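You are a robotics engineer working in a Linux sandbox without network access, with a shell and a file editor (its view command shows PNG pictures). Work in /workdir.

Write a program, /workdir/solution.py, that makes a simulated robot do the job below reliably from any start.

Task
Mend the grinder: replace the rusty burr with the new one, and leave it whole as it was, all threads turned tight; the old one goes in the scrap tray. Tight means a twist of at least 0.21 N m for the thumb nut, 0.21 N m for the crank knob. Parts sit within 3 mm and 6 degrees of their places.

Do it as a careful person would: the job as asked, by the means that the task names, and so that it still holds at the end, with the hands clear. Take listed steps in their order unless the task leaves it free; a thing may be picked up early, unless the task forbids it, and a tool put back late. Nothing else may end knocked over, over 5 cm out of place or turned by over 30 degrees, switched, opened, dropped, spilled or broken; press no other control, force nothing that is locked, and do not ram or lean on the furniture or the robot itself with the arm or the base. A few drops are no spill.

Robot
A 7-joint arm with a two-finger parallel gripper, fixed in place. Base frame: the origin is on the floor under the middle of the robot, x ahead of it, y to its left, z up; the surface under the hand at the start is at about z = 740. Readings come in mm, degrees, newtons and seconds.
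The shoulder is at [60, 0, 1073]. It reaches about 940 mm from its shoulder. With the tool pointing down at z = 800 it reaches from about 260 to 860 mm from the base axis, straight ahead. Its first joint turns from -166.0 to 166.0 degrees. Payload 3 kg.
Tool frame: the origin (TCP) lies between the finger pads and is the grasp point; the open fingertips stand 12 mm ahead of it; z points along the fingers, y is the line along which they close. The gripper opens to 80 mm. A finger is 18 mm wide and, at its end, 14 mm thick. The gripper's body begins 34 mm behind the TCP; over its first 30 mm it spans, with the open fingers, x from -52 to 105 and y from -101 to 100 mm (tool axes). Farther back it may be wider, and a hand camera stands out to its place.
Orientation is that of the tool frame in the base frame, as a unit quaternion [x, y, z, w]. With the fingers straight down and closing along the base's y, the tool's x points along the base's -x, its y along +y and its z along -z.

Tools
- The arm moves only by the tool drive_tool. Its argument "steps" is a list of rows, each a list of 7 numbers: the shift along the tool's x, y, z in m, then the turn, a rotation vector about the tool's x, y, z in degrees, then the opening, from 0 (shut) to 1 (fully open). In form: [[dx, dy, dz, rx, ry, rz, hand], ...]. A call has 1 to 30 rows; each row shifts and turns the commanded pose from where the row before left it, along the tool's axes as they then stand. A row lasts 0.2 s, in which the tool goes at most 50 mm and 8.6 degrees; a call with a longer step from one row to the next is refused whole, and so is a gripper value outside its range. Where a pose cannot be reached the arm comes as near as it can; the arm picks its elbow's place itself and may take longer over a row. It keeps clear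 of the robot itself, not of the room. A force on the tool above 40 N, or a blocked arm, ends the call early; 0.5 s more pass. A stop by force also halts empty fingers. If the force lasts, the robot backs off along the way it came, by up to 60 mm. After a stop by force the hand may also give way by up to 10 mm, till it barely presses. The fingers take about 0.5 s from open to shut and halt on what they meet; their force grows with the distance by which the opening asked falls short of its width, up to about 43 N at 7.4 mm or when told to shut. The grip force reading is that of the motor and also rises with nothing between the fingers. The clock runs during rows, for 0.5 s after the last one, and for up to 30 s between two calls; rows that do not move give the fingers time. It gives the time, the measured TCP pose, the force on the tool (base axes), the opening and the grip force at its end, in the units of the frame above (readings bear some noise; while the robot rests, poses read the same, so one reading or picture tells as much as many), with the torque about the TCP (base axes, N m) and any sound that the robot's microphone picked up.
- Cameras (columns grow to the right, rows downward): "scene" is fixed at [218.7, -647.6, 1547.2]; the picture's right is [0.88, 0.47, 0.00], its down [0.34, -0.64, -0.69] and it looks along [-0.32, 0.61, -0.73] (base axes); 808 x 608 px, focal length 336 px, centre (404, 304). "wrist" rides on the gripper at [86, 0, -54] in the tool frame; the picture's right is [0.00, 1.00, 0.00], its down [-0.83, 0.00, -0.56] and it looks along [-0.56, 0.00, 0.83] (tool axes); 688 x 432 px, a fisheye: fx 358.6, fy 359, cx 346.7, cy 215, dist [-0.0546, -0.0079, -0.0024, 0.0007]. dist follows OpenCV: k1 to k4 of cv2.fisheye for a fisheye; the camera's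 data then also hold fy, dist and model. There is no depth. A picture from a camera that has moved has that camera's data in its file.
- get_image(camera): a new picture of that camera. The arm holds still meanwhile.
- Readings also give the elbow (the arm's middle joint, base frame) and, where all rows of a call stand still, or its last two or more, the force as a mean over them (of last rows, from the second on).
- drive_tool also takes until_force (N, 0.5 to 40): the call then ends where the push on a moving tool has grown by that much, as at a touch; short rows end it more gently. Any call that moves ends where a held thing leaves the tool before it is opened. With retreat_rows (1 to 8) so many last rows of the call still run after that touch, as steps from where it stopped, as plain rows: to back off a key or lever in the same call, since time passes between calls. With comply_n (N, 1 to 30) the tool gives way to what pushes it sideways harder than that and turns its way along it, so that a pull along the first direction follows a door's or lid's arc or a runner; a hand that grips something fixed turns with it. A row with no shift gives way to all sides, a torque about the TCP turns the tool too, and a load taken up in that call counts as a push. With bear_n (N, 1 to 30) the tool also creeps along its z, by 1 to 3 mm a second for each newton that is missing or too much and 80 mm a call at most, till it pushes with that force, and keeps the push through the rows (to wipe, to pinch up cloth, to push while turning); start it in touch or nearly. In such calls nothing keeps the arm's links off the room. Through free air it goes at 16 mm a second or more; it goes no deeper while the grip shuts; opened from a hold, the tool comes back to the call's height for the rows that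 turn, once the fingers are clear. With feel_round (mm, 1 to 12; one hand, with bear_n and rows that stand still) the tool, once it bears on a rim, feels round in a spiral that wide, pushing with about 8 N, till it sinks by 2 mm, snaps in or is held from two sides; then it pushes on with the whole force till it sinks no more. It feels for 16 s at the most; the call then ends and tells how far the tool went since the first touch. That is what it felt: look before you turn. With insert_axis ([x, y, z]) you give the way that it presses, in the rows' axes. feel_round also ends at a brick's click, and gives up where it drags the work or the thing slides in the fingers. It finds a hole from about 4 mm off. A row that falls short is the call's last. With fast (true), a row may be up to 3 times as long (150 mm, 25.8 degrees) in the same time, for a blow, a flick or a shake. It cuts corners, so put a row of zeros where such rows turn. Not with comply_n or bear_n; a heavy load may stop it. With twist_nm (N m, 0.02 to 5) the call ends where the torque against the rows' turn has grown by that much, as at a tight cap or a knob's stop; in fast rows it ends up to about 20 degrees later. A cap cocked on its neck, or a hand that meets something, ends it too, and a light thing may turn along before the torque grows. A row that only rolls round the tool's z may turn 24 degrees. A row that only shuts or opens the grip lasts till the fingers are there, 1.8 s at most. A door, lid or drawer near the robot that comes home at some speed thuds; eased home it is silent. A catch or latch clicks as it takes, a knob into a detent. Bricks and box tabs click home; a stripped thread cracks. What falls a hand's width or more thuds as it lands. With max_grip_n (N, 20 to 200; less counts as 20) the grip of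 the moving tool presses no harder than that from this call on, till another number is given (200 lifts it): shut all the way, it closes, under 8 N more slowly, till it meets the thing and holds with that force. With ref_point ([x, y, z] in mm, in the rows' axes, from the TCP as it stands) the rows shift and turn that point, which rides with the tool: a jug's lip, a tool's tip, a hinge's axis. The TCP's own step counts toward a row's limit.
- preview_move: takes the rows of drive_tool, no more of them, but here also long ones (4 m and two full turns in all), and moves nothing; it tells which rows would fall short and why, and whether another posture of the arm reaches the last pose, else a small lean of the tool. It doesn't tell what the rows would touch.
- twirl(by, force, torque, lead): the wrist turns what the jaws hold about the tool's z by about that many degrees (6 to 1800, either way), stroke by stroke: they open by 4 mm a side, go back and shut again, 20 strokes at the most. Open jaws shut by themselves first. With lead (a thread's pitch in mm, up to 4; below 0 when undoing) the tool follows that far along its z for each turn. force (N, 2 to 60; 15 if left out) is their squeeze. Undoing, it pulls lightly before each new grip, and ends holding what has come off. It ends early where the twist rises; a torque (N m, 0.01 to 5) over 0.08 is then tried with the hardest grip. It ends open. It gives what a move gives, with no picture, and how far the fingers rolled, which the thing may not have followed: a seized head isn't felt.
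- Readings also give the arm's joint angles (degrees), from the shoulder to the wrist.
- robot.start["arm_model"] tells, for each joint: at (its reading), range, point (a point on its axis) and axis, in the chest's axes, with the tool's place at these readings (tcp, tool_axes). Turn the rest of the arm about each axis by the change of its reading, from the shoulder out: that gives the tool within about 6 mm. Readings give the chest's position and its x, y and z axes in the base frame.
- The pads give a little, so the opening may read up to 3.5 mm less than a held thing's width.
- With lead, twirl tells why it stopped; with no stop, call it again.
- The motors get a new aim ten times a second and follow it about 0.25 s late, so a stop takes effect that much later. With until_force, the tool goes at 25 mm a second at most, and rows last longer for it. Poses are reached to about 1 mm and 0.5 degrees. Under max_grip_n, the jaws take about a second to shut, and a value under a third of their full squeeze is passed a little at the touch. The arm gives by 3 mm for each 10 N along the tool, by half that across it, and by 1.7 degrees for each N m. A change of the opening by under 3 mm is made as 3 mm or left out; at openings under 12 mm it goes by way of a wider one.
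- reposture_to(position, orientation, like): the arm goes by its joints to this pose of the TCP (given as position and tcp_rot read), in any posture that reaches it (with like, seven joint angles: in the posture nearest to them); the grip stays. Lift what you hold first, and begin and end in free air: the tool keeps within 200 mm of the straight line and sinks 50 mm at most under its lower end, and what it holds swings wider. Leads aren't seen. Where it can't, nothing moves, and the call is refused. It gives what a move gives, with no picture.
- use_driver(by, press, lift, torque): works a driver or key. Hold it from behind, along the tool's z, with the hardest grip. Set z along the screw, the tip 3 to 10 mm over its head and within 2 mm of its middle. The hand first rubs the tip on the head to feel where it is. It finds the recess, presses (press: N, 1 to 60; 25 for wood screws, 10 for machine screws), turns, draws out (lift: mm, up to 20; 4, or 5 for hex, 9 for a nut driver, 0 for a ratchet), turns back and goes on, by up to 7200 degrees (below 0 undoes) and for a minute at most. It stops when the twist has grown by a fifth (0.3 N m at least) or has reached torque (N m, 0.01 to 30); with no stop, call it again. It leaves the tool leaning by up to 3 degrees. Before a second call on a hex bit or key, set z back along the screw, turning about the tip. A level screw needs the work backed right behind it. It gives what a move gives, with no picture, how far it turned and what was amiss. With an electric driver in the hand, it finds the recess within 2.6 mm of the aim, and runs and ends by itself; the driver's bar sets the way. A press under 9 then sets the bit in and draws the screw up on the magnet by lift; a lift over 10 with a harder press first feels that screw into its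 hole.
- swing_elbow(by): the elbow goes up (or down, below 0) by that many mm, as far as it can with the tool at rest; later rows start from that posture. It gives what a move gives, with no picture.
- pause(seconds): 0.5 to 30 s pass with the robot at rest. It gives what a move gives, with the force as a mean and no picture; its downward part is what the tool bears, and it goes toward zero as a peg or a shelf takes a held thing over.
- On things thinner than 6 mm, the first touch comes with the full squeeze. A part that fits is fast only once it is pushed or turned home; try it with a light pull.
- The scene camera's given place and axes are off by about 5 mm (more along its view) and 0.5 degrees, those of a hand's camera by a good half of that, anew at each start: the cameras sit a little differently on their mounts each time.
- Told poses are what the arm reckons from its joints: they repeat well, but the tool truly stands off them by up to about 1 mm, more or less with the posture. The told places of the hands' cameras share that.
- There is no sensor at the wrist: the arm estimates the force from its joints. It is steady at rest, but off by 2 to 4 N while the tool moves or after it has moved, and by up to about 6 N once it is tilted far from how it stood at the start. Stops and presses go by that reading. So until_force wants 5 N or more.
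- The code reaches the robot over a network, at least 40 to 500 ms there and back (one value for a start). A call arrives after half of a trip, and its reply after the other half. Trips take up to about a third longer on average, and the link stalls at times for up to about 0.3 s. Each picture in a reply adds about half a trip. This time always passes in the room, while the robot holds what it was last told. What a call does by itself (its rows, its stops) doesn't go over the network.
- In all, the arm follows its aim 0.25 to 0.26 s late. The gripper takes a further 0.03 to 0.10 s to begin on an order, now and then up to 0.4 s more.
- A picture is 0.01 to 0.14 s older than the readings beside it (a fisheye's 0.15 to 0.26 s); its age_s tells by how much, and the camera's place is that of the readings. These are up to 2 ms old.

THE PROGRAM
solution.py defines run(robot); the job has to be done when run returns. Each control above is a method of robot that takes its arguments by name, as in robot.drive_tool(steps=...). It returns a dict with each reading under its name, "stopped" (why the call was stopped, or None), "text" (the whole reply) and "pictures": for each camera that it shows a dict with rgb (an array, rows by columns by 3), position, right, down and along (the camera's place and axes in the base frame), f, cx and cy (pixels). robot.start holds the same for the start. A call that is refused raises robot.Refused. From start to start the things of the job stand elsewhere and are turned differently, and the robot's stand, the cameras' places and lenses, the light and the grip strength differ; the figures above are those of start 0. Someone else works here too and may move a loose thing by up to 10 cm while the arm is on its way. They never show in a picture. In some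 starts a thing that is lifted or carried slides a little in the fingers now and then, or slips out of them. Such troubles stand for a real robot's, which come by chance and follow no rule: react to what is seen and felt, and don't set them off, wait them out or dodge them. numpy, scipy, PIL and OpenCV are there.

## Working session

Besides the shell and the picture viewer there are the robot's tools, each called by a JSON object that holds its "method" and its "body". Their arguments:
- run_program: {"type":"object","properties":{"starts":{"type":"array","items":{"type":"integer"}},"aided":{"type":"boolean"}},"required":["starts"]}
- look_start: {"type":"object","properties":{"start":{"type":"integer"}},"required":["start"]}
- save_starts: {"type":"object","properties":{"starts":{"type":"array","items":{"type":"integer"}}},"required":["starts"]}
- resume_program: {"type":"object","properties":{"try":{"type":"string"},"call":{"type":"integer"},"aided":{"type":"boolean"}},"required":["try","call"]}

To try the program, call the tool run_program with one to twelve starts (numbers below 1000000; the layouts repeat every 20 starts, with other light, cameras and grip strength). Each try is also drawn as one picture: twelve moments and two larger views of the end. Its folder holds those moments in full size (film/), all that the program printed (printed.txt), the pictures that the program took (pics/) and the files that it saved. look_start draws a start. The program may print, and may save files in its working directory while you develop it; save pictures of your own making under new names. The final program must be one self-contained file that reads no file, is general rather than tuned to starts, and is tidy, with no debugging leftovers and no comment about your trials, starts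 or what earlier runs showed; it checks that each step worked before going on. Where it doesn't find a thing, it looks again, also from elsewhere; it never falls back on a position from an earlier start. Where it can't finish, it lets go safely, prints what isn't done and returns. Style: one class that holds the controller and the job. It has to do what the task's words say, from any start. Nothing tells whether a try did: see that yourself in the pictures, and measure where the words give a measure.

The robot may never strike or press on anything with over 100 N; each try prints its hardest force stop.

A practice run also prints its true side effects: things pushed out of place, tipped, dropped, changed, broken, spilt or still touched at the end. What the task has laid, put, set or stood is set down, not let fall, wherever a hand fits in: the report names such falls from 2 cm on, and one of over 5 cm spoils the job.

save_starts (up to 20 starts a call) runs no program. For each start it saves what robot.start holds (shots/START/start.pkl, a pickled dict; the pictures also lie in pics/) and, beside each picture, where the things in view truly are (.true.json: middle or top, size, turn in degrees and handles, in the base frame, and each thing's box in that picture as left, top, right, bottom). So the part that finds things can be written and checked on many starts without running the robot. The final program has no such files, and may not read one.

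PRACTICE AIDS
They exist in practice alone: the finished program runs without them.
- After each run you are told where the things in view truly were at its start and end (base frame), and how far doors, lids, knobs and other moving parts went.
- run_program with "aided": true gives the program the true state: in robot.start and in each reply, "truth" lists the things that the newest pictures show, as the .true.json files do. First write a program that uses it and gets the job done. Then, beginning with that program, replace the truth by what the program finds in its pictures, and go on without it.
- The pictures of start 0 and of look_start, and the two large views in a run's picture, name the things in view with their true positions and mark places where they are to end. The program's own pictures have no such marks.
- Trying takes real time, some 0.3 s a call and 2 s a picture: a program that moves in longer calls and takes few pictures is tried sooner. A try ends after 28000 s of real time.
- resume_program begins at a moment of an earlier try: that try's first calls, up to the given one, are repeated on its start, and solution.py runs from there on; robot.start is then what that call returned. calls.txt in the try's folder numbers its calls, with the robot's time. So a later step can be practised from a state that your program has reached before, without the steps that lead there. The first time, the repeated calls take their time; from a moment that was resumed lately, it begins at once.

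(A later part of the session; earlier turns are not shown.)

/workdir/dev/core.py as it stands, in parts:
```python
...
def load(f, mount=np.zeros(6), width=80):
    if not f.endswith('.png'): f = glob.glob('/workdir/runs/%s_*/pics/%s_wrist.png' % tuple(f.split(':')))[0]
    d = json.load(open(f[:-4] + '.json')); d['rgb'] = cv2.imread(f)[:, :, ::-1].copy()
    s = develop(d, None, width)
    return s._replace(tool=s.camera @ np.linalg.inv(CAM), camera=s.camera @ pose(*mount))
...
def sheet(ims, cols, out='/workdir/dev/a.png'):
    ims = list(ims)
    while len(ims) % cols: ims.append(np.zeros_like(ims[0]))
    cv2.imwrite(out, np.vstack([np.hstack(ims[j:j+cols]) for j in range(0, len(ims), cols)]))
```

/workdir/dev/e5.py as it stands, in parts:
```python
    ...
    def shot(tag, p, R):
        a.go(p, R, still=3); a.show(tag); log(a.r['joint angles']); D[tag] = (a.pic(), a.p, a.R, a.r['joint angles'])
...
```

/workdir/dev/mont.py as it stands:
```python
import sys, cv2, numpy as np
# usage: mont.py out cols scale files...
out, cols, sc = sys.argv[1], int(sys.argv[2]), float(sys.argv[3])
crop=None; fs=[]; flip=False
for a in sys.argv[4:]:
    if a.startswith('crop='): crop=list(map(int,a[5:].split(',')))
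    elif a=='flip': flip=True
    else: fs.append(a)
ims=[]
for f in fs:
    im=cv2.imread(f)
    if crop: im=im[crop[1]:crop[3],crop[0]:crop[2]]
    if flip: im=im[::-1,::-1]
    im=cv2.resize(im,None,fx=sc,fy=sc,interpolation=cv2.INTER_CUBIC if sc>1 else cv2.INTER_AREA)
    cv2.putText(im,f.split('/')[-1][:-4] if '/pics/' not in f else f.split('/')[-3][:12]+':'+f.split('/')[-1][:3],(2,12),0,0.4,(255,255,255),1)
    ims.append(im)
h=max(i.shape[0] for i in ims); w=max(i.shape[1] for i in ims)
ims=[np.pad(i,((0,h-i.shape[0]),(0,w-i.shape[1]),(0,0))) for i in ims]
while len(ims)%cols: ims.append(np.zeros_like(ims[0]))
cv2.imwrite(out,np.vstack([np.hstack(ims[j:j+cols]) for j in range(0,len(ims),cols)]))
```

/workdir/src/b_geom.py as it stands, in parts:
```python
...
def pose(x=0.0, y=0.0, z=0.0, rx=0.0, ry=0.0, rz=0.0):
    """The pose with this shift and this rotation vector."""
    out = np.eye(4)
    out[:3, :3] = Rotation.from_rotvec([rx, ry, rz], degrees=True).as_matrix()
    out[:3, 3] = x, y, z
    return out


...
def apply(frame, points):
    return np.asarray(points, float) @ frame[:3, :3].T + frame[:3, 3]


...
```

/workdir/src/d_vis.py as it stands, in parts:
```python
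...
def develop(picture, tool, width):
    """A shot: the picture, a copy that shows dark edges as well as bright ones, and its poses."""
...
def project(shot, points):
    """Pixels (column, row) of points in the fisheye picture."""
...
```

```bash
cd /workdir && cat src/d_vis.py
```

```text
# ---------------------------------------------------------------- pictures

Shot = namedtuple("Shot", "rgb tone camera lens tool width")


def develop(picture, tool, width):
    """A shot: the picture, a copy that shows dark edges as well as bright ones, and its poses."""
    camera = np.eye(4)
    camera[:3] = np.column_stack([picture[key] for key in ("right", "down", "along", "position")])
    rgb = cv2.GaussianBlur(np.asarray(picture["rgb"], np.float32), (0, 0), 0.8)
    tone = np.sqrt((rgb + 12) / (np.median(rgb[:300, 150:-150]) + 12)).astype(np.float32)
    lens = (picture["f"], picture["fy"], picture["cx"], picture["cy"], np.asarray(picture["dist"], float))
    return Shot(rgb, tone, camera, lens, tool, width)


def project(shot, points):
    """Pixels (column, row) of points in the fisheye picture."""
    fx, fy, cx, cy, k = shot.lens
    local = (points - shot.camera[:3, 3]) @ shot.camera[:3, :3]
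    off_axis = np.hypot(local[..., 0], local[..., 1]) + 1e-9
    angle = np.arctan2(off_axis, local[..., 2])
    sq = np.minimum(angle, 1.5) ** 2
    scale = angle * (1 + sq * (k[0] + sq * (k[1] + sq * (k[2] + sq * k[3])))) / off_axis
    return np.stack([cx + fx * scale * local[..., 0], cy + fy * scale * local[..., 1]], -1)


def in_frame(shot, pixels, margin=5):
    rows, columns = shot.rgb.shape[:2]
    u, v = pixels[..., 0], pixels[..., 1]
    lit = np.hypot(u - shot.lens[2], v - shot.lens[3]) < 0.95 * shot.lens[0]
    return lit & (u > margin) & (u < columns - margin) & (v > margin) & (v < rows - margin)


def pick_pixels(image, pixels, *channel):
    u = np.clip(np.rint(pixels[..., 0]).astype(int), 0, image.shape[1] - 1)
    v = np.clip(np.rint(pixels[..., 1]).astype(int), 0, image.shape[0] - 1)
    return image[(v, u, *channel)]


def fingers(width):
    """The two fingers in the tool's frame."""
    pieces = ((10.5, -1, 15.5, -8, 12.5), (12, 6, 27, -24, -8), (12, 14, 27, -36, -24))
    return [slab(half, (outer - inner) / 2, z0, z1, y=side * (width + inner + outer) / 2)
            for side in (-1, 1) for half, inner, outer, z0, z1 in pieces]


def open_view(shot):
    """Mask of the pixels that show the room and not the hand."""
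    rows, columns = shot.rgb.shape[:2]
    mask = in_frame(shot, grid(range(rows), range(columns))[:, ::-1]).reshape(rows, columns).astype(np.uint8)
    palm = [slab(21, 17, -60, -34, y=y) for y in range(-85, 86, 34)]
    for s in fingers(shot.width) + palm:
        corners = grid([s.x - s.a, s.x + s.a], [s.y - s.b, s.y + s.b], [s.z0, s.z1])
        cv2.fillConvexPoly(mask, cv2.convexHull(project(shot, apply(shot.tool, corners)).astype(np.int32)), 0)
    return mask > 0


def hidden(shot, points, shape, frame, grow=0.0):
    """Which points lie behind this shape, as the camera sees them."""
    into = np.linalg.inv(frame)
    start = apply(into, points)
    rays = apply(into, shot.camera[:3, 3]) - start
    shares = np.geomspace(0.012, 0.9, 90)[:, None, None]
    return in_shape(shape, start + shares * rays, grow).any(0)


def seen_edges(shot, shape, frame, others=()):
    """The shape's edges that show at this pose: rows of point and tangent in its own frame."""
    edges = shape.edges
    rays = apply(np.linalg.inv(frame), shot.camera[:3, 3]) - edges[:, :3]
    edges = edges[abs((rays * edges[:, 6:]).sum(1)) < 0.063 * np.linalg.norm(rays, axis=1)]
    edges = edges[pick_pixels(open_view(shot), project(shot, apply(frame, edges[:, :3])))]
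    edges = edges[~hidden(shot, apply(frame, edges[:, :3] + 0.2 * edges[:, 6:]), shape, frame)]
    for other, place in others:
        edges = edges[~hidden(shot, apply(frame, edges[:, :3]), other, place, 0.6)]
    return edges[:, :6]


def edge_pixels(shot, edges, frame):
    """Where edges fall in the picture, and the unit normals across them."""
    pixels = project(shot, apply(frame, edges[:, :3]))
    along = project(shot, apply(frame, edges[:, :3] + 0.1 * edges[:, 3:])) - pixels
    along /= np.linalg.norm(along, axis=1, keepdims=True) + 1e-12
    return pixels, along[:, ::-1] * [1, -1]


def snap_to_edges(shot, pixels, normals, reach):
    """How far along each normal the picture's edge lies, and how sure it is (0 to 1)."""
    steps = span(reach + 1.5, 0.5)
    lines = pixels[:, None] + steps[:, None] * normals[:, None]
    beside = (normals[:, ::-1] * [1, -1])[:, None]
    profile = sum(cv2.remap(shot.tone, (lines + shift * beside).astype(np.float32), None, cv2.INTER_CUBIC,
                            borderMode=cv2.BORDER_REPLICATE) for shift in (-1.2, 0, 1.2)) / 3
    slope = np.linalg.norm(profile[:, 2:] - profile[:, :-2], axis=2)
    before, here, after, steps = slope[:, :-2], slope[:, 1:-1], slope[:, 2:], steps[2:-2]
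    sure = np.clip((here - EDGE_FAINT) / (EDGE_CLEAR - EDGE_FAINT), 0, 1) * (here >= before) * (here >= after)
    best = np.arange(len(pixels)), (sure * here ** 0.3 * np.exp(-(steps / reach) ** 2)).argmax(1)
    bend = np.minimum(before[best] - 2 * here[best] + after[best], -1e-9)
    return steps[best[1]] + np.clip(0.25 * (before[best] - after[best]) / bend, -0.25, 0.25), sure[best]


def match_edges(shot, edges, frame, reach):
    """Pairs model edges with the picture's: points, their pixels, normals and weights."""
    pixels, normals = edge_pixels(shot, edges, frame)
    offset, sure = snap_to_edges(shot, pixels, normals, reach)
    return edges[:, :3], pixels + offset[:, None] * normals, normals, sure


def misfit(shot, match, frame, reach):
    """Distances across the matched edges, weighted, with strays counting for little."""
    points, pixels, normals, sure = match
    error = ((project(shot, apply(frame, points)) - pixels) * normals).sum(1)
    soft = reach / 3
    return np.sign(error) * soft * np.sqrt(sure * np.log1p((error / soft) ** 2))


def agreement(shot, shape, frame, others=()):
    """The share of the shape's edges that the picture shows at this pose."""
    edges = seen_edges(shot, shape, frame, others)
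    if len(edges) < 20:
        return 0.0
    offset, sure = snap_to_edges(shot, *edge_pixels(shot, edges, frame), 3)
    return float(np.mean(sure * np.exp(-(offset / 1.5) ** 4)))


def refine(shots, shape, frame, slack, others=(), reaches=(6, 4, 2.5, 2)):
    """The pose near frame that fits the shots best; slack tells how free its six values are."""
    change = np.zeros(6)
    for reach in reaches:
        now = frame @ pose(*change)
        views = [(shot, seen_edges(shot, shape, now, others)) for shot in shots]
        matches = [(shot, match_edges(shot, edges, now, reach)) for shot, edges in views if len(edges)]

        def residuals(values):
            moved = frame @ pose(*values)
            return np.concatenate([values / slack] + [misfit(s, m, moved, reach) for s, m in matches])

        change = least_squares(residuals, change, method="lm", max_nfev=100).x
    return frame @ pose(*change)


def edge_maps(shot, spread):
    """For eight directions, how clearly an edge runs across each pixel or near it."""
    dx, dy = (cv2.Sobel(shot.tone, cv2.CV_32F, *order) / 8 for order in ((1, 0), (0, 1)))
    xx, xy, yy = (dx * dx).sum(2), (dx * dy).sum(2), (dy * dy).sum(2)
    strength, direction = np.sqrt(xx + yy), np.arctan2(2 * xy, xx - yy)
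    ridge = (strength / (cv2.dilate(strength, np.ones((3, 3))) + 1e-9)) ** 4
    clear = np.clip((strength - EDGE_FAINT) / (1.5 * EDGE_CLEAR), 0, 1) * ridge * open_view(shot)
    maps = [clear * np.maximum(np.cos(direction - k * np.pi / 4), 0) ** 2 for k in range(8)]
    kernel = cv2.getStructuringElement(cv2.MORPH_ELLIPSE, (2 * spread + 1,) * 2)
    return np.dstack([cv2.GaussianBlur(cv2.dilate(m.astype(np.float32), kernel), (0, 0), 1) for m in maps])


def search(shot, shape, frames, shifts, others=(), keep=3, spread=2):
    """The best few distinct poses among all frames, each moved by all shifts (base axes)."""
    maps = edge_maps(shot, spread)
    found = []
    for frame in frames:
        edges = seen_edges(shot, shape, frame, others)
        if len(edges) < 20:
            continue
        edges = edges[::1 + len(edges) // 200]
        normals = edge_pixels(shot, edges, frame)[1]
        sector = np.rint(np.arctan2(normals[:, 1], normals[:, 0]) * 8 / np.pi).astype(int) % 8
        scores = pick_pixels(maps, project(shot, apply(frame, edges[:, :3]) + shifts[:, None]), sector).mean(1)
        found.append((scores.max(), pose(*shifts[scores.argmax()]) @ frame))
    return [frame for _, frame in sorted(found, key=lambda item: -item[0])[:keep]]


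def best_fit(shot, shape, starts, slack, others=()):
    """Refines each starting pose; gives the best agreement and its pose."""
    fits = [refine([shot], shape, start, slack, others) for start in starts]
    return max(((agreement(shot, shape, fit, others), fit) for fit in fits),
               key=lambda item: item[0], default=(0.0, None))
```

```bash
cd /workdir && cat dev/lib0.py dev/core.py dev/g2.py dev/kin.py
```

```text
import numpy as np, cv2, pickle, json
from scipy.spatial.transform import Rotation as Rot
LOG = open('log.txt', 'w')
def log(*a):
    print(*a, file=LOG); LOG.flush()

def down(yaw, pitch=0.0):
    c, s = np.cos(np.radians(yaw)), np.sin(np.radians(yaw))
    R = np.array([[c, s, 0], [s, -c, 0], [0, 0, -1.0]])
    return R @ Rot.from_euler('y', -pitch, degrees=True).as_matrix()

class Arm:
    def __init__(self, robot):
        self.robot = robot
        self.T = {}
        r = robot.start
        if 'position' not in r: r = robot.pause(seconds=0.5)
        self.take(r)
        self.hand = r['width'] / 80 if r['gripper_force'] < 5 else 0.0
        self.hand = min(self.hand, 1.0)
        self.sync()
    def take(self, r):
        if 'position' in r:
            self.r = r
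            self.p = np.array(r['position'], float)
            self.R = Rot.from_quat(r['tcp_rot']).as_matrix()
        tr = r.get('truth')
        if tr:
            self.nuts=[t for t in tr if t['name']=='thumb nut']
            for t in tr:
                if 'centre' in t:
                    self.T[t['name']] = t
        return r
    def tr(self, *names):
        for n in names:
            for t in (self.nuts if n=='thumb nut' else [self.T.get(n)]):
                if t: log('   ', n, t['centre'], t['yaw'], t['tilt'], t['foot_top_z'])
    def sync(self):
        self.cp, self.cR, self.n = self.p.copy(), self.R.copy(), 1
    def blend(self):
        self.n += 1
        k = max(1 / self.n, 0.25)
        if np.linalg.norm(self.p - self.cp) > 4: k = 1
        self.cp += k * (self.p - self.cp)
        self.cR = self.cR @ Rot.from_rotvec(k * Rot.from_matrix(self.cR.T @ self.R).as_rotvec()).as_matrix()
    def rows(self, p, R=None, v=45.0, w=8.0):
        p0, R0 = self.cp, self.cR
        R = R0 if R is None else R
        p = np.asarray(p, float)
        rv = Rot.from_matrix(R0.T @ R).as_rotvec(degrees=True)
        n = int(max(1, np.ceil(np.linalg.norm(p - p0) / v), np.ceil(np.linalg.norm(rv) / w)))
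        out = []
        Rk = R0
        for k in range(n):
            d = Rk.T @ (p - p0) / n / 1000
            out.append([*map(float, d), *map(float, rv / n), float(self.hand)])
            Rk = Rk @ Rot.from_rotvec(rv / n, degrees=True).as_matrix()
        self.cp, self.cR = p.copy(), R
        return out
    def go(self, p, R=None, v=45.0, w=8.0, hand=None, still=0, free=True, **kw):
        if hand is not None: self.hand = hand
        rows = self.rows(p, R, v, w) + [[0, 0, 0, 0, 0, 0, self.hand]] * still
        for i in range(0, len(rows), 30):
            r = self.take(self.robot.drive_tool(steps=rows[i:i + 30], **kw))
            if r['stopped']:
                log('STOP', r['stopped']); self.sync(); return r
        if free: self.blend()
        return r
    def grip(self, mm, **kw):
        self.hand = mm / 80
        return self.take(self.robot.drive_tool(steps=[[0, 0, 0, 0, 0, 0, self.hand]] * 2, **kw))
    def twirl(self, **kw):
        r = self.take(self.robot.twirl(**kw)); self.sync()
        self.hand = min(1, r['width'] / 80) if r['gripper_force'] < 5 else 0.0
        log('twirl', kw, {k: v for k, v in r.items() if k not in ('text','truth','pictures','chest axes','chest position','elbow','position','tcp_rot','contact_force','wrist_torque')})
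        return r
    def show(self, tag=''):
        r = self.r
        yaw = np.degrees(np.arctan2(self.R[1,0], self.R[0,0]))
        log(tag, 't', r['clock'], 'p', r['position'], 'e', np.round(self.p - self.cp, 1), 'yaw %.1f' % yaw, 'z', np.round(np.degrees(self.R[:2,2]),1), 'F', r['contact_force'], 'Tz', r['wrist_torque'][2], 'w', r['width'], 'g', r['gripper_force'], 'q7', r['joint angles'][6], r.get('sound', ''))
    def pic(self, cam='wrist'):
        r = self.take(self.robot.get_image(camera=cam))
        return r['pictures'][cam]
c0 = np.array([550.1, 408.7]); yaw = -45
u = np.array([np.cos(np.radians(yaw)), np.sin(np.radians(yaw)), 0]); v = np.array([-u[1], u[0], 0])
G = lambda x, y, z: np.array([c0[0], c0[1], 0]) + x*u + y*v + np.array([0, 0, z])
import time
T0 = time.time()
def roll_rows(deg, hand):
    n = int(np.ceil(abs(deg) / 23.9))
    return [[0, 0, 0, 0, 0, deg / n, hand]] * n
def unscrew(a, p, y0, span, dia, name, maxn=40):
    """p: TCP; y0: heading at stroke start; heading grows by span"""
    p = np.array(p, float)
    op = (dia + 8) / 80
    for i in range(maxn):
        a.hand = op
        rows = []
        if i:
            rows += [[0, 0, 0.0025 - span / 360e3, 0, 0, 0, 0], [0, 0, 0, 0, 0, 0, op]] + roll_rows(span, op)
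        rows += [[0, 0, 0, 0, 0, 0, 0]] + roll_rows(-span, 0) + [[0, 0, -0.0025, 0, 0, 0, 0]]
        r = a.take(a.robot.drive_tool(steps=rows, max_grip_n=30))
        a.hand = 0
        p[2] += span / 360
        a.cp = p + [0, 0, 2.5 - span / 360]; a.cR = down(y0 + span)
        a.show('s%d real %.0f' % (i, time.time() - T0))
        if r['stopped']: log('STOP', r['stopped']); a.sync(); return
        if a.p[2] > a.cp[2] - 0.8:
            r = a.go(a.cp + [0, 0, 2], free=False); a.show('  pull')
            if a.p[2] > a.cp[2] - 1.0: return
            a.go(a.cp - [0, 0, 2], free=False)
def turn_to(a, p, y1, y0):
    n = int(np.ceil(abs(y1 - y0) / 150)) or 1
    for k in range(1, n + 1): a.go(p, down(y0 + (y1 - y0) * k / n))
def park(a, x, y, z, R, name, opening):
    a.go(G(x, y, a.cp[2]), R)
    a.go(G(x, y, z + 8), R); a.show('over ' + name)
    a.go(G(x, y, z - 5), R, v=2, until_force=5, free=False); a.show('down')
    a.grip(opening); a.sync()
    a.go(G(x, y, z + 60), R, hand=opening / 80); a.grip(80); a.pic(); a.tr(name)
def park(a, x, y, z, R, name, opening):
    a.go(G(x, y, a.cp[2]), R)
    a.go(G(x, y, z + 8), R); a.show('over ' + name); log(a.r['joint angles'])
    a.go(G(x, y, z - 2), R, v=3, until_force=10, free=False); a.show('down')
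    a.grip(opening); a.sync()
    a.go(G(x, y, z + 60), R, hand=opening / 80); a.grip(80); a.pic(); a.tr(name)
import json, glob, sys
for f in ('a_head','b_geom'): exec(open(f'/workdir/src/{f}.py').read())
EDGE_FAINT, EDGE_CLEAR = 0.02, 0.06
import os
if os.path.exists('/workdir/src/c_parts.py'): exec(open('/workdir/src/c_parts.py').read())
exec(open('/workdir/src/d_vis.py').read())
np.set_printoptions(precision=2,suppress=True,linewidth=200)
CAM = np.eye(4); CAM[:3] = np.column_stack([[0,1,0],[-0.8272,0,-0.5619],[-0.5619,0,0.8272],[86.5,-0.3,-54.6]])
def load(f, mount=np.zeros(6), width=80):
    if not f.endswith('.png'): f = glob.glob('/workdir/runs/%s_*/pics/%s_wrist.png' % tuple(f.split(':')))[0]
    d = json.load(open(f[:-4] + '.json')); d['rgb'] = cv2.imread(f)[:, :, ::-1].copy()
    s = develop(d, None, width)
    return s._replace(tool=s.camera @ np.linalg.inv(CAM), camera=s.camera @ pose(*mount))
def overlay(shot, items, size=400, pad=12, gain=1.3):
    px = [edge_pixels(shot, seen_edges(shot, sh, fr, ot), fr)[0] for sh, fr, ot in items]
    px = np.vstack(px)
    if not len(px): px=np.array([[0,0],[688,432.]])
    lo, hi = px.min(0) - pad, px.max(0) + pad; c = (lo + hi) / 2; S = size / (hi - lo).max()
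    M = np.array([[S, 0, size/2 - S*c[0]], [0, S, size/2 - S*c[1]]])
    im = cv2.warpAffine(shot.rgb[:, :, ::-1], M, (size, size), flags=cv2.INTER_CUBIC)
    im = np.ascontiguousarray((255 * (np.clip(im,0,255) / 255) ** (1 / gain)).astype('u1'))
    for p in px @ M[:, :2].T + M[:, 2]: cv2.circle(im, (int(p[0]*16), int(p[1]*16)), 12, (255, 255, 0), -1, cv2.LINE_AA, 4)
    return im
def sheet(ims, cols, out='/workdir/dev/a.png'):
    ims = list(ims)
    while len(ims) % cols: ims.append(np.zeros_like(ims[0]))
    cv2.imwrite(out, np.vstack([np.hstack(ims[j:j+cols]) for j in range(0, len(ims), cols)]))
exec(open('dev/core.py').read())
import pickle
# told camera mount in the tool frame, per start
for i in (0,1,2,5):
    d=pickle.load(open(f'shots/{i}/start.pkl','rb')); T=pose(*d['position'],*Rotation.from_quat(d['tcp_rot']).as_rotvec(degrees=True))
    w=d['pictures']['wrist']; print(between(CAM,np.linalg.inv(T)@develop(w,None,80).camera), w['cx'],w['cy'],w['dist'])
m=np.array([0.83,-1.36,0.78,0.1,-0.13,-0.26]); G=pose(549.6,408.4,740,rz=-44.8)
base=model([slab(88,54,0,10),rod(41,10,42),rod(6,10,122),rod(3,134,148)]+[rod(6.3,10,14,x,y) for x in(-76,76) for y in(-42,42)]+[rod(9,10,60,x) for x in(-66,66)]+[rod(3,60,78,x) for x in(-66,66)],step=3,plain=[slab(16,13,10,24,y=-52),slab(4.2,4.2,122,134)])
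hop=model([rod(29,6,45),rod(31,0,6),slab(66,10,0,6),rod(13,0,6,66),rod(13,0,6,-66)],[rod(25.5,6,45),rod(19,0,6),rod(4,0,6,66),rod(4,0,6,-66)])
nut=model([rod(14,3,15),rod(9,0,3)],[rod(3.5,0,15)])
knob=model([rod(16,4,20),rod(9,0,4)])
br=model([rod(12,0,17.5),slab(29,6,0,5)],[rod(7,0,17.5)])
cr=model([slab(11.5,11.5,0,12),slab(7.5,44,0,6,y=44),rod(11,6,56,y=80)],[slab(4.7,4.7,0,12)])
ring=model([rod(29,0,26)],[rod(22,0,26)])
cone=model([rod(21,0,6),rod(21,6,20,top=13),rod(12,20,30)],[slab(7,7,0,30)])
ims=[]
def show(f,sh,fr,w=80,slack=(3,3,.01,.01,.01,5)):
    s=load(f,m,w); f2=refine([s],sh,fr,np.array(slack)); print(f,between(fr,f2),'%.2f'%agreement(s,sh,f2)); ims.append(overlay(s,[(sh,f2,())]))
show('002:042',base,G); show('002:028',base,G); show('007:095',hop,G@pose(z=60)); show('011:235',hop,pose(821,260,740,rz=-55))
show('002:042',nut,G@pose(66,0,66)); show('007:102',nut,G@pose(66,0,66),40); show('007:039',knob,pose(374,374,740)); show('002:024',knob,G@pose(z=134))
show('007:088',br,pose(410,268,740,rz=-42)); show('007:079',br,pose(551,409,900,rz=-43),23); show('007:062',cr,pose(522,69,740,rz=-45)); show('002:037',cr,G@pose(z=122))
show('011:254',ring,pose(326,539,740)); show('011:246',ring,pose(550,408.4,901),57); show('002:024',cone,pose(660,313,740,rz=-158)); show('011:266',cone,pose(550,408,900,rz=-45),23)
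sheet(ims,4)
import numpy as np, pickle
from scipy.spatial.transform import Rotation as Rot
M = pickle.load(open('/workdir/shots/0/start.pkl','rb'))['arm_model']
at=np.array(M['at']); pt=np.array(M['point'])+[0,0,1073]; ax=np.array(M['axis']); ax/=np.linalg.norm(ax,axis=1)[:,None]; rng=np.array(M['range'])
def fk(q):
    R=np.eye(3); t=np.zeros(3); P=[];A=[]
    for i in range(7):
        p=R@pt[i]+t; a=R@ax[i]; P.append(p);A.append(a)
        Q=Rot.from_rotvec(a*np.radians(q[i]-at[i])).as_matrix()
        R=Q@R; t=Q@(t-p)+p
    return R@(np.array(M['tcp'])+[0,0,1073])+t, R@np.array(M['tool_axes']).T, np.array(P), np.array(A)
def down(yaw, pitch=0.0):
    c, s = np.cos(np.radians(yaw)), np.sin(np.radians(yaw))
    return np.array([[c, s, 0], [s, -c, 0], [0, 0, -1.0]]) @ Rot.from_euler('y', -pitch, degrees=True).as_matrix()
def jac(q):
    p,R,P,A=fk(q)
    return np.vstack([np.cross(A,p-P).T/1000, A.T])
def ik(p,R,q,fix=None,it=60):
    q=np.array(q,float)
    for _ in range(it):
        p0,R0,P,A=fk(q)
        e=np.r_[(p-p0)/1000,Rot.from_matrix(R@R0.T).as_rotvec()]
        if np.linalg.norm(e)<1e-4: return q
        J=np.vstack([np.cross(A,p0-P).T/1000, A.T])
        if fix is not None: J[:,fix]=0
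        d=np.degrees(J.T@np.linalg.solve(J@J.T+1e-4*np.eye(6),e))
        q+=d*min(1,15/np.abs(d).max())
    return None
if __name__=='__main__':
    np.set_printoptions(precision=1,suppress=True,linewidth=200)
    for q in ([-26.6, 78.9, 48.3, 82.0, -83.4, -3.7, -166.3],[-31.8, 78.5, 64.4, 117.5, -158.9, 33.4, -91.7],[-3.7, 73.3, 62.6, 128.9, -157.6, 62.8, -68.6],[1.1, 36.9, 43.2, 105.5, -32.2, 50.4, -166.0],[-0.3, 37.3, 45.0, 105.4, -33.4, 51.7, -165.6],[47.7, 16.9, -8.9, 99.4, 2.9, 64.0, -7.2],[-36.5, 59.9, 74.1, 123.4, -139.1, 28.4, -94.2]):
        p,R,P,A=fk(q); print(p,'elbow',P[3],'wrist',P[5],'j7',P[6], 'null', 100*np.linalg.svd(jac(q))[2][-1])
    for c,yaw in (([550,409],-45),([578,-100],-90),([621,480],-45),([373,-444],-135)):
        print(c)
        for q5 in range(-160,161,20):
            for seed in ([yaw+90,40,0,110,q5,-10,-180-q5],[yaw+90-50,60,60,110,q5,10,-180-q5],[yaw+90+50,60,-60,110,q5,10,-180-q5]):
                q=ik(np.r_[c,803],down(yaw+90,-55),seed,4)
                if q is not None:
                    q[6]=(q[6]+225)%360-225
                    if np.all(q>rng[:,0]) and np.all(q<rng[:,1]):
                        P=fk(q)[2]; print('  ',q,'elbow',P[3],'wrist',P[5]); break
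```

```bash
cd /workdir && python3 -c "
import pickle,json
D,T=pickle.load(open('runs/015_start0/D.pkl','rb'))
print(D.keys())
for k,v in T.items(): print(k,v)
d=pickle.load(open('shots/0/start.pkl','rb'))
print(d.keys()); print(d['arm_model'])
"; python3 dev/mont.py dev/a.png 3 0.7 runs/015_start0/pics/*wrist.png; ls runs/015_start0/pics; cat dev/e5.py
```

```text
dict_keys(['find', 's0', 's1', 'c-180', 'd-180', 'c-90', 'd-90', 'c0', 'd0', 'c80', 'd80', 's2', 'b', 't'])
new burr {'name': 'new burr', 'centre': [660.0, 313.0, 755.0], 'size': [42.0, 42.0, 30.0], 'yaw': -158.0, 'tilt': 0, 'foot_top_z': [740.0, 770.0]}
ring burr {'name': 'ring burr', 'centre': [550.0, 409.0, 787.0], 'size': [58.0, 58.0, 26.0], 'yaw': -45.0, 'tilt': 0, 'foot_top_z': [774.0, 800.0]}
grinder hopper {'name': 'grinder hopper', 'centre': [550.0, 409.0, 822.0], 'size': [158.0, 62.0, 45.0], 'yaw': -45.0, 'tilt': 0, 'foot_top_z': [800.0, 845.0]}
bearing bridge {'name': 'bearing bridge', 'centre': [550.0, 409.0, 854.0], 'size': [58.0, 24.0, 18.0], 'yaw': -45.0, 'tilt': 0, 'foot_top_z': [845.0, 862.0]}
grinder crank {'name': 'grinder crank', 'centre': [578.0, 437.0, 890.0], 'size': [25.0, 102.0, 56.0], 'yaw': -45.0, 'tilt': 0, 'foot_top_z': [862.0, 918.0]}
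thumb nut {'name': 'thumb nut', 'centre': [597.0, 362.0, 814.0], 'size': [28.0, 28.0, 15.0], 'yaw': -45.0, 'tilt': 0, 'foot_top_z': [806.0, 821.0]}
crank knob {'name': 'crank knob', 'centre': [550.0, 409.0, 884.0], 'size': [32.0, 32.0, 20.0], 'yaw': -45.0, 'tilt': 0, 'foot_top_z': [874.0, 894.0]}
scrap tray {'name': 'scrap tray', 'centre': [424.0, 678.0, 752.0], 'size': [140.0, 110.0, 25.0], 'yaw': -63.0, 'tilt': 0, 'foot_top_z': [740.0, 765.0]}
leaflet {'name': 'leaflet', 'centre': [829.0, 509.0, 873.0], 'size': [420.0, 193.0, 265.0], 'yaw': -51.0, 'tilt': 0, 'foot_top_z': [740.0, 1005.0]}
rusty burr {'name': 'rusty burr', 'centre': [550.0, 409.0, 793.0], 'size': [42.0, 42.0, 30.0], 'yaw': -45.0, 'tilt': 0, 'foot_top_z': [778.0, 808.0]}
dict_keys(['stopped', 'text', 'clock', 'position', 'tcp_rot', 'contact_force', 'wrist_torque', 'width', 'gripper_force', 'joint angles', 'elbow', 'chest position', 'chest axes', 'pictures', 'arm_model'])
{'at': [67.09, -6.05, 1.31, 119.19, 0.03, 66.91, 68.25], 'range': [[-164.0, 164.0], [-99.0, 99.0], [-164.0, 164.0], [6.0, 174.0], [-164.0, 164.0], [-33.0, 179.0], [-209.0, 119.0]], 'point': [[60.0, 0.0, 0.0], [60.0, 0.0, 0.0], [47.0, -30.7, 314.2], [77.2, 45.6, 322.9], [219.4, 404.0, 247.8], [219.4, 404.0, 247.8], [252.0, 485.6, 140.7]], 'axis': [[0.0, 0.0, 1.0], [-0.9211, 0.3893, 0.0], [-0.041, -0.097, 0.9944], [-0.9297, 0.3683, -0.0024], [0.3395, 0.8545, -0.3931], [-0.9296, 0.3685, -0.0018], [0.0013, -0.0017, -1.0]], 'slides': [False, False, False, False, False, False, False], 'tcp': [252.1, 485.4, 40.7], 'tool_axes': [[-1.0, -0.0022, -0.0013], [-0.0022, 1.0, -0.0017], [0.0013, -0.0017, -1.0]]}
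000_scene.json
000_scene.png
000_wrist.json
000_wrist.png
002_wrist.json
002_wrist.png
005_wrist.json
005_wrist.png
007_wrist.json
007_wrist.png
010_wrist.json
010_wrist.png
012_wrist.json
012_wrist.png
015_wrist.json
015_wrist.png
017_wrist.json
017_wrist.png
020_wrist.json
020_wrist.png
022_wrist.json
022_wrist.png
025_wrist.json
025_wrist.png
027_wrist.json
027_wrist.png
030_wrist.json
030_wrist.png
033_wrist.json
033_wrist.png
040_wrist.json
040_wrist.png
041_scene.json
041_scene.png
def run(robot):
    a = Arm(robot)
    H = a.T['grinder hopper']; c = np.array(H['centre']); yaw = H['yaw']
    u = np.array([np.cos(np.radians(yaw)), np.sin(np.radians(yaw)), 0]); v = np.array([-u[1], u[0], 0])
    G = lambda x, y, z: np.array([c[0], c[1], 0]) + x*u + y*v + np.array([0, 0, z])
    D = {}
    def shot(tag, p, R):
        a.go(p, R, still=3); a.show(tag); log(a.r['joint angles']); D[tag] = (a.pic(), a.p, a.R, a.r['joint angles'])
    az = np.degrees(np.arctan2(a.p[1], a.p[0] - 60))
    shot('find', [60 + 450 * np.cos(np.radians(az)), 450 * np.sin(np.radians(az)), 1120], down(az - 180))
    shot('s0', G(0, -200, 1080), down(yaw - 90))
    shot('s1', G(0, -70, 1080), down(yaw - 180))
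    for h in (-180, -90, 0, 80):
        R = down(yaw + h)
        shot('c%d' % h, G(0, 0, 990) - R[:, 0] * 10, R)
        shot('d%d' % h, G(0, 0, 945) + R[:, 0] * 45, R)
    shot('s2', G(0, -70, 1080), down(yaw))
    B = np.array(a.T['new burr']['centre'])
    a.go([B[0], B[1], 960], down(yaw - 90))
    shot('b', np.array([B[0], B[1], 900]) - 10 * v, down(yaw - 90))
    a.go([B[0], B[1], 960])
    a.go(G(0, -50, 960), down(yaw - 165))
    a.go(G(0, -50, 960), down(yaw - 180, -55)); log(a.r['joint angles'])
    shot('t', G(0, -30, 960), down(yaw + 105, -55))
    a.pic('scene')
    pickle.dump((D, a.T), open('D.pkl', 'wb'))
```

View /workdir/dev/a.png

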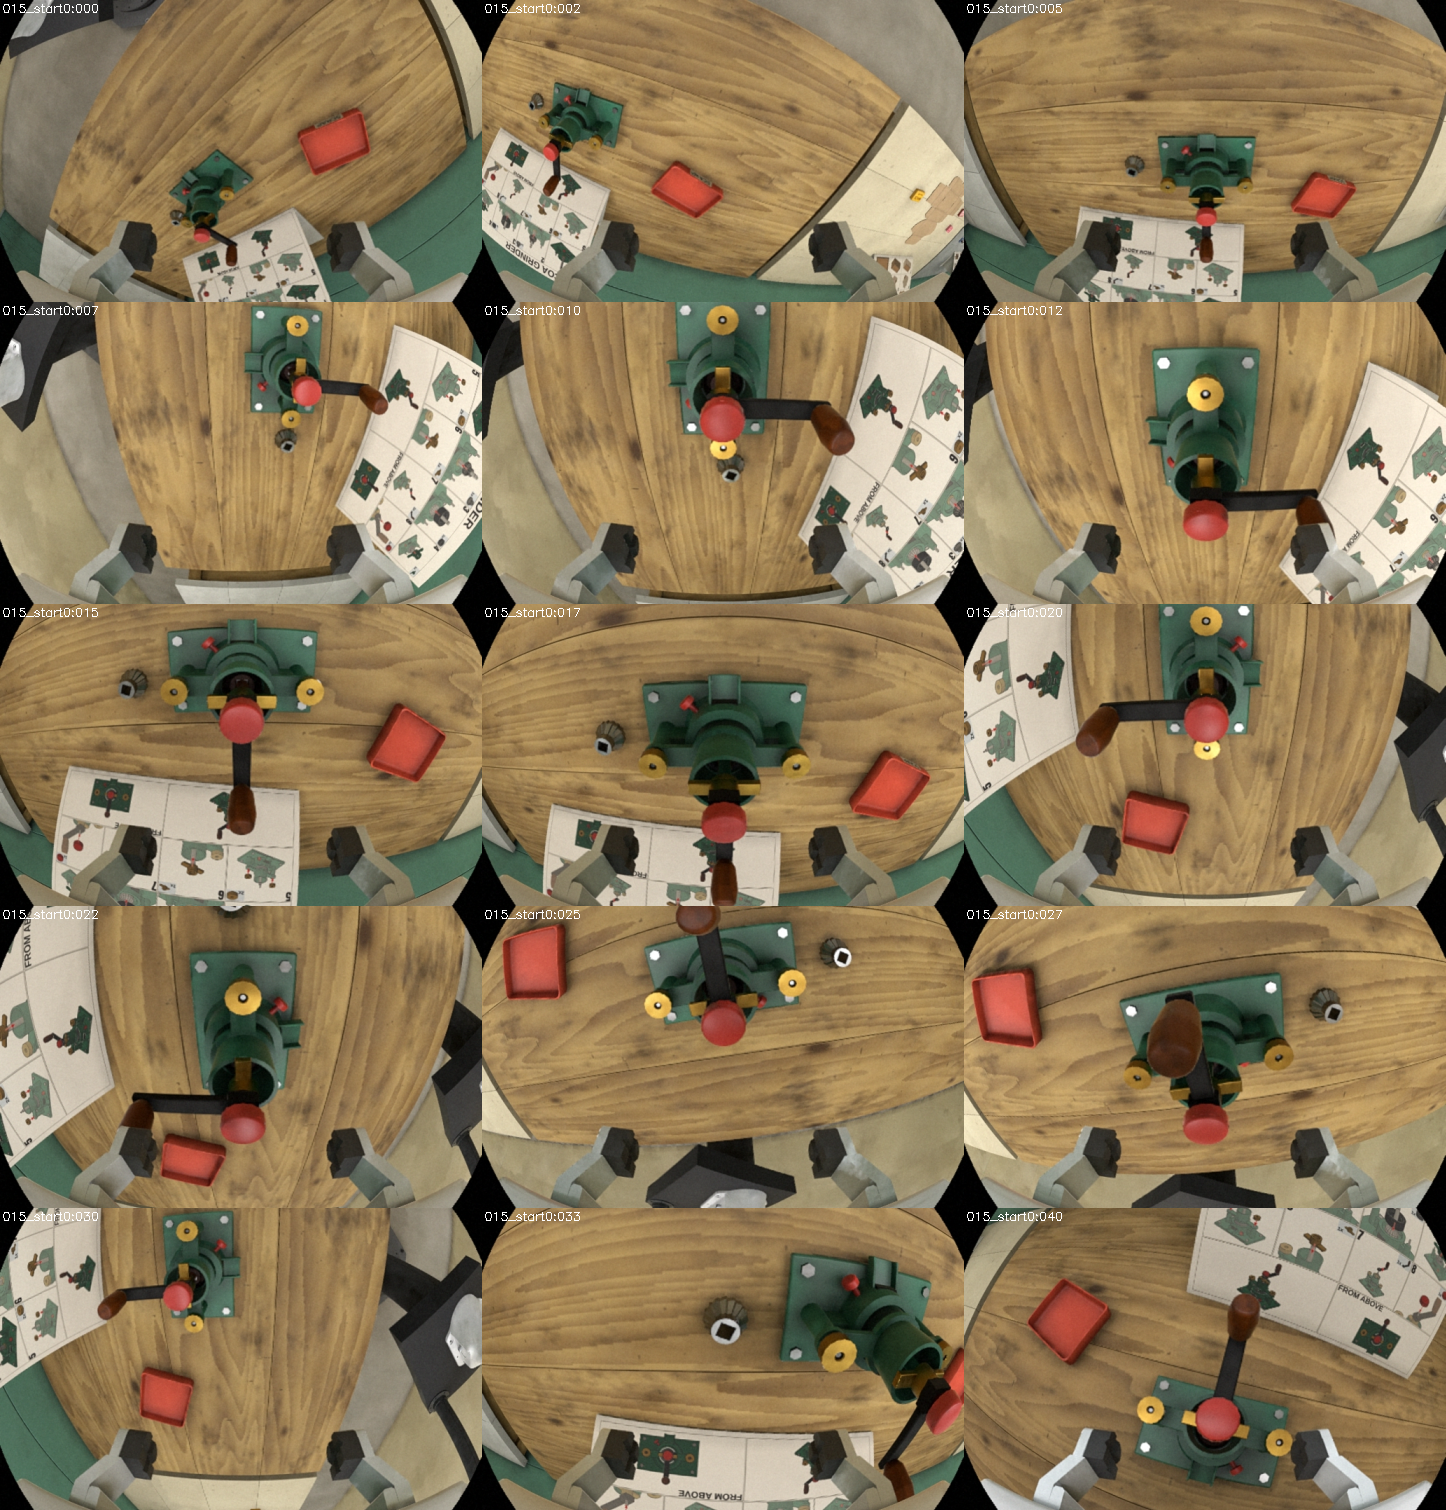

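View /workdir/start0/pics/000_scene.png

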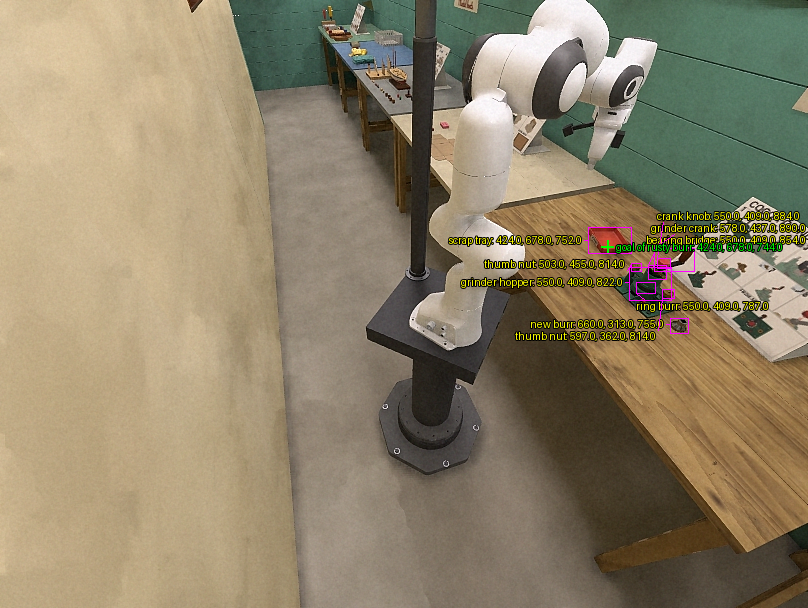

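```bash
cd /workdir && cat > dev/g3.py <<'EOF'
exec(open('dev/core.py').read())
import pickle
def crop(shot,p,mm,size=380,gain=1.4):
    c=project(shot,np.array(p,float)); d=np.linalg.norm(np.array(p)-shot.camera[:3,3]); S=size/(mm*358/d)
    M=np.array([[S,0,size/2-S*c[0]],[0,S,size/2-S*c[1]]])
    im=cv2.warpAffine(shot.rgb[:,:,::-1],M,(size,size),flags=cv2.INTER_CUBIC)
    return (255*(np.clip(im,0,255)/255)**(1/gain)).astype('u1')
if __name__=='__main__':
    ims=[]
    for st in (0,9,13):
        D,T=pickle.load(open(f'runs/015_start{st}/D.pkl','rb'))
        G=pose(*T['grinder hopper']['centre'][:2],740,rz=T['grinder hopper']['yaw'])
        S={k:develop(v[0],None,80)._replace(rgb=v[0]['rgb'].astype('f4')) for k,v in D.items()}
        ims+=[crop(S['d0'],apply(G,[0,0,134]),80),crop(S['d-90'],apply(G,[66,0,66]),60),crop(S['b'],T['new burr']['centre'],60),crop(S['c0'],apply(G,[0,80,150]),80)]
    sheet(ims,4)
EOF
python3 dev/g3.py
```

```text
(no output)
```

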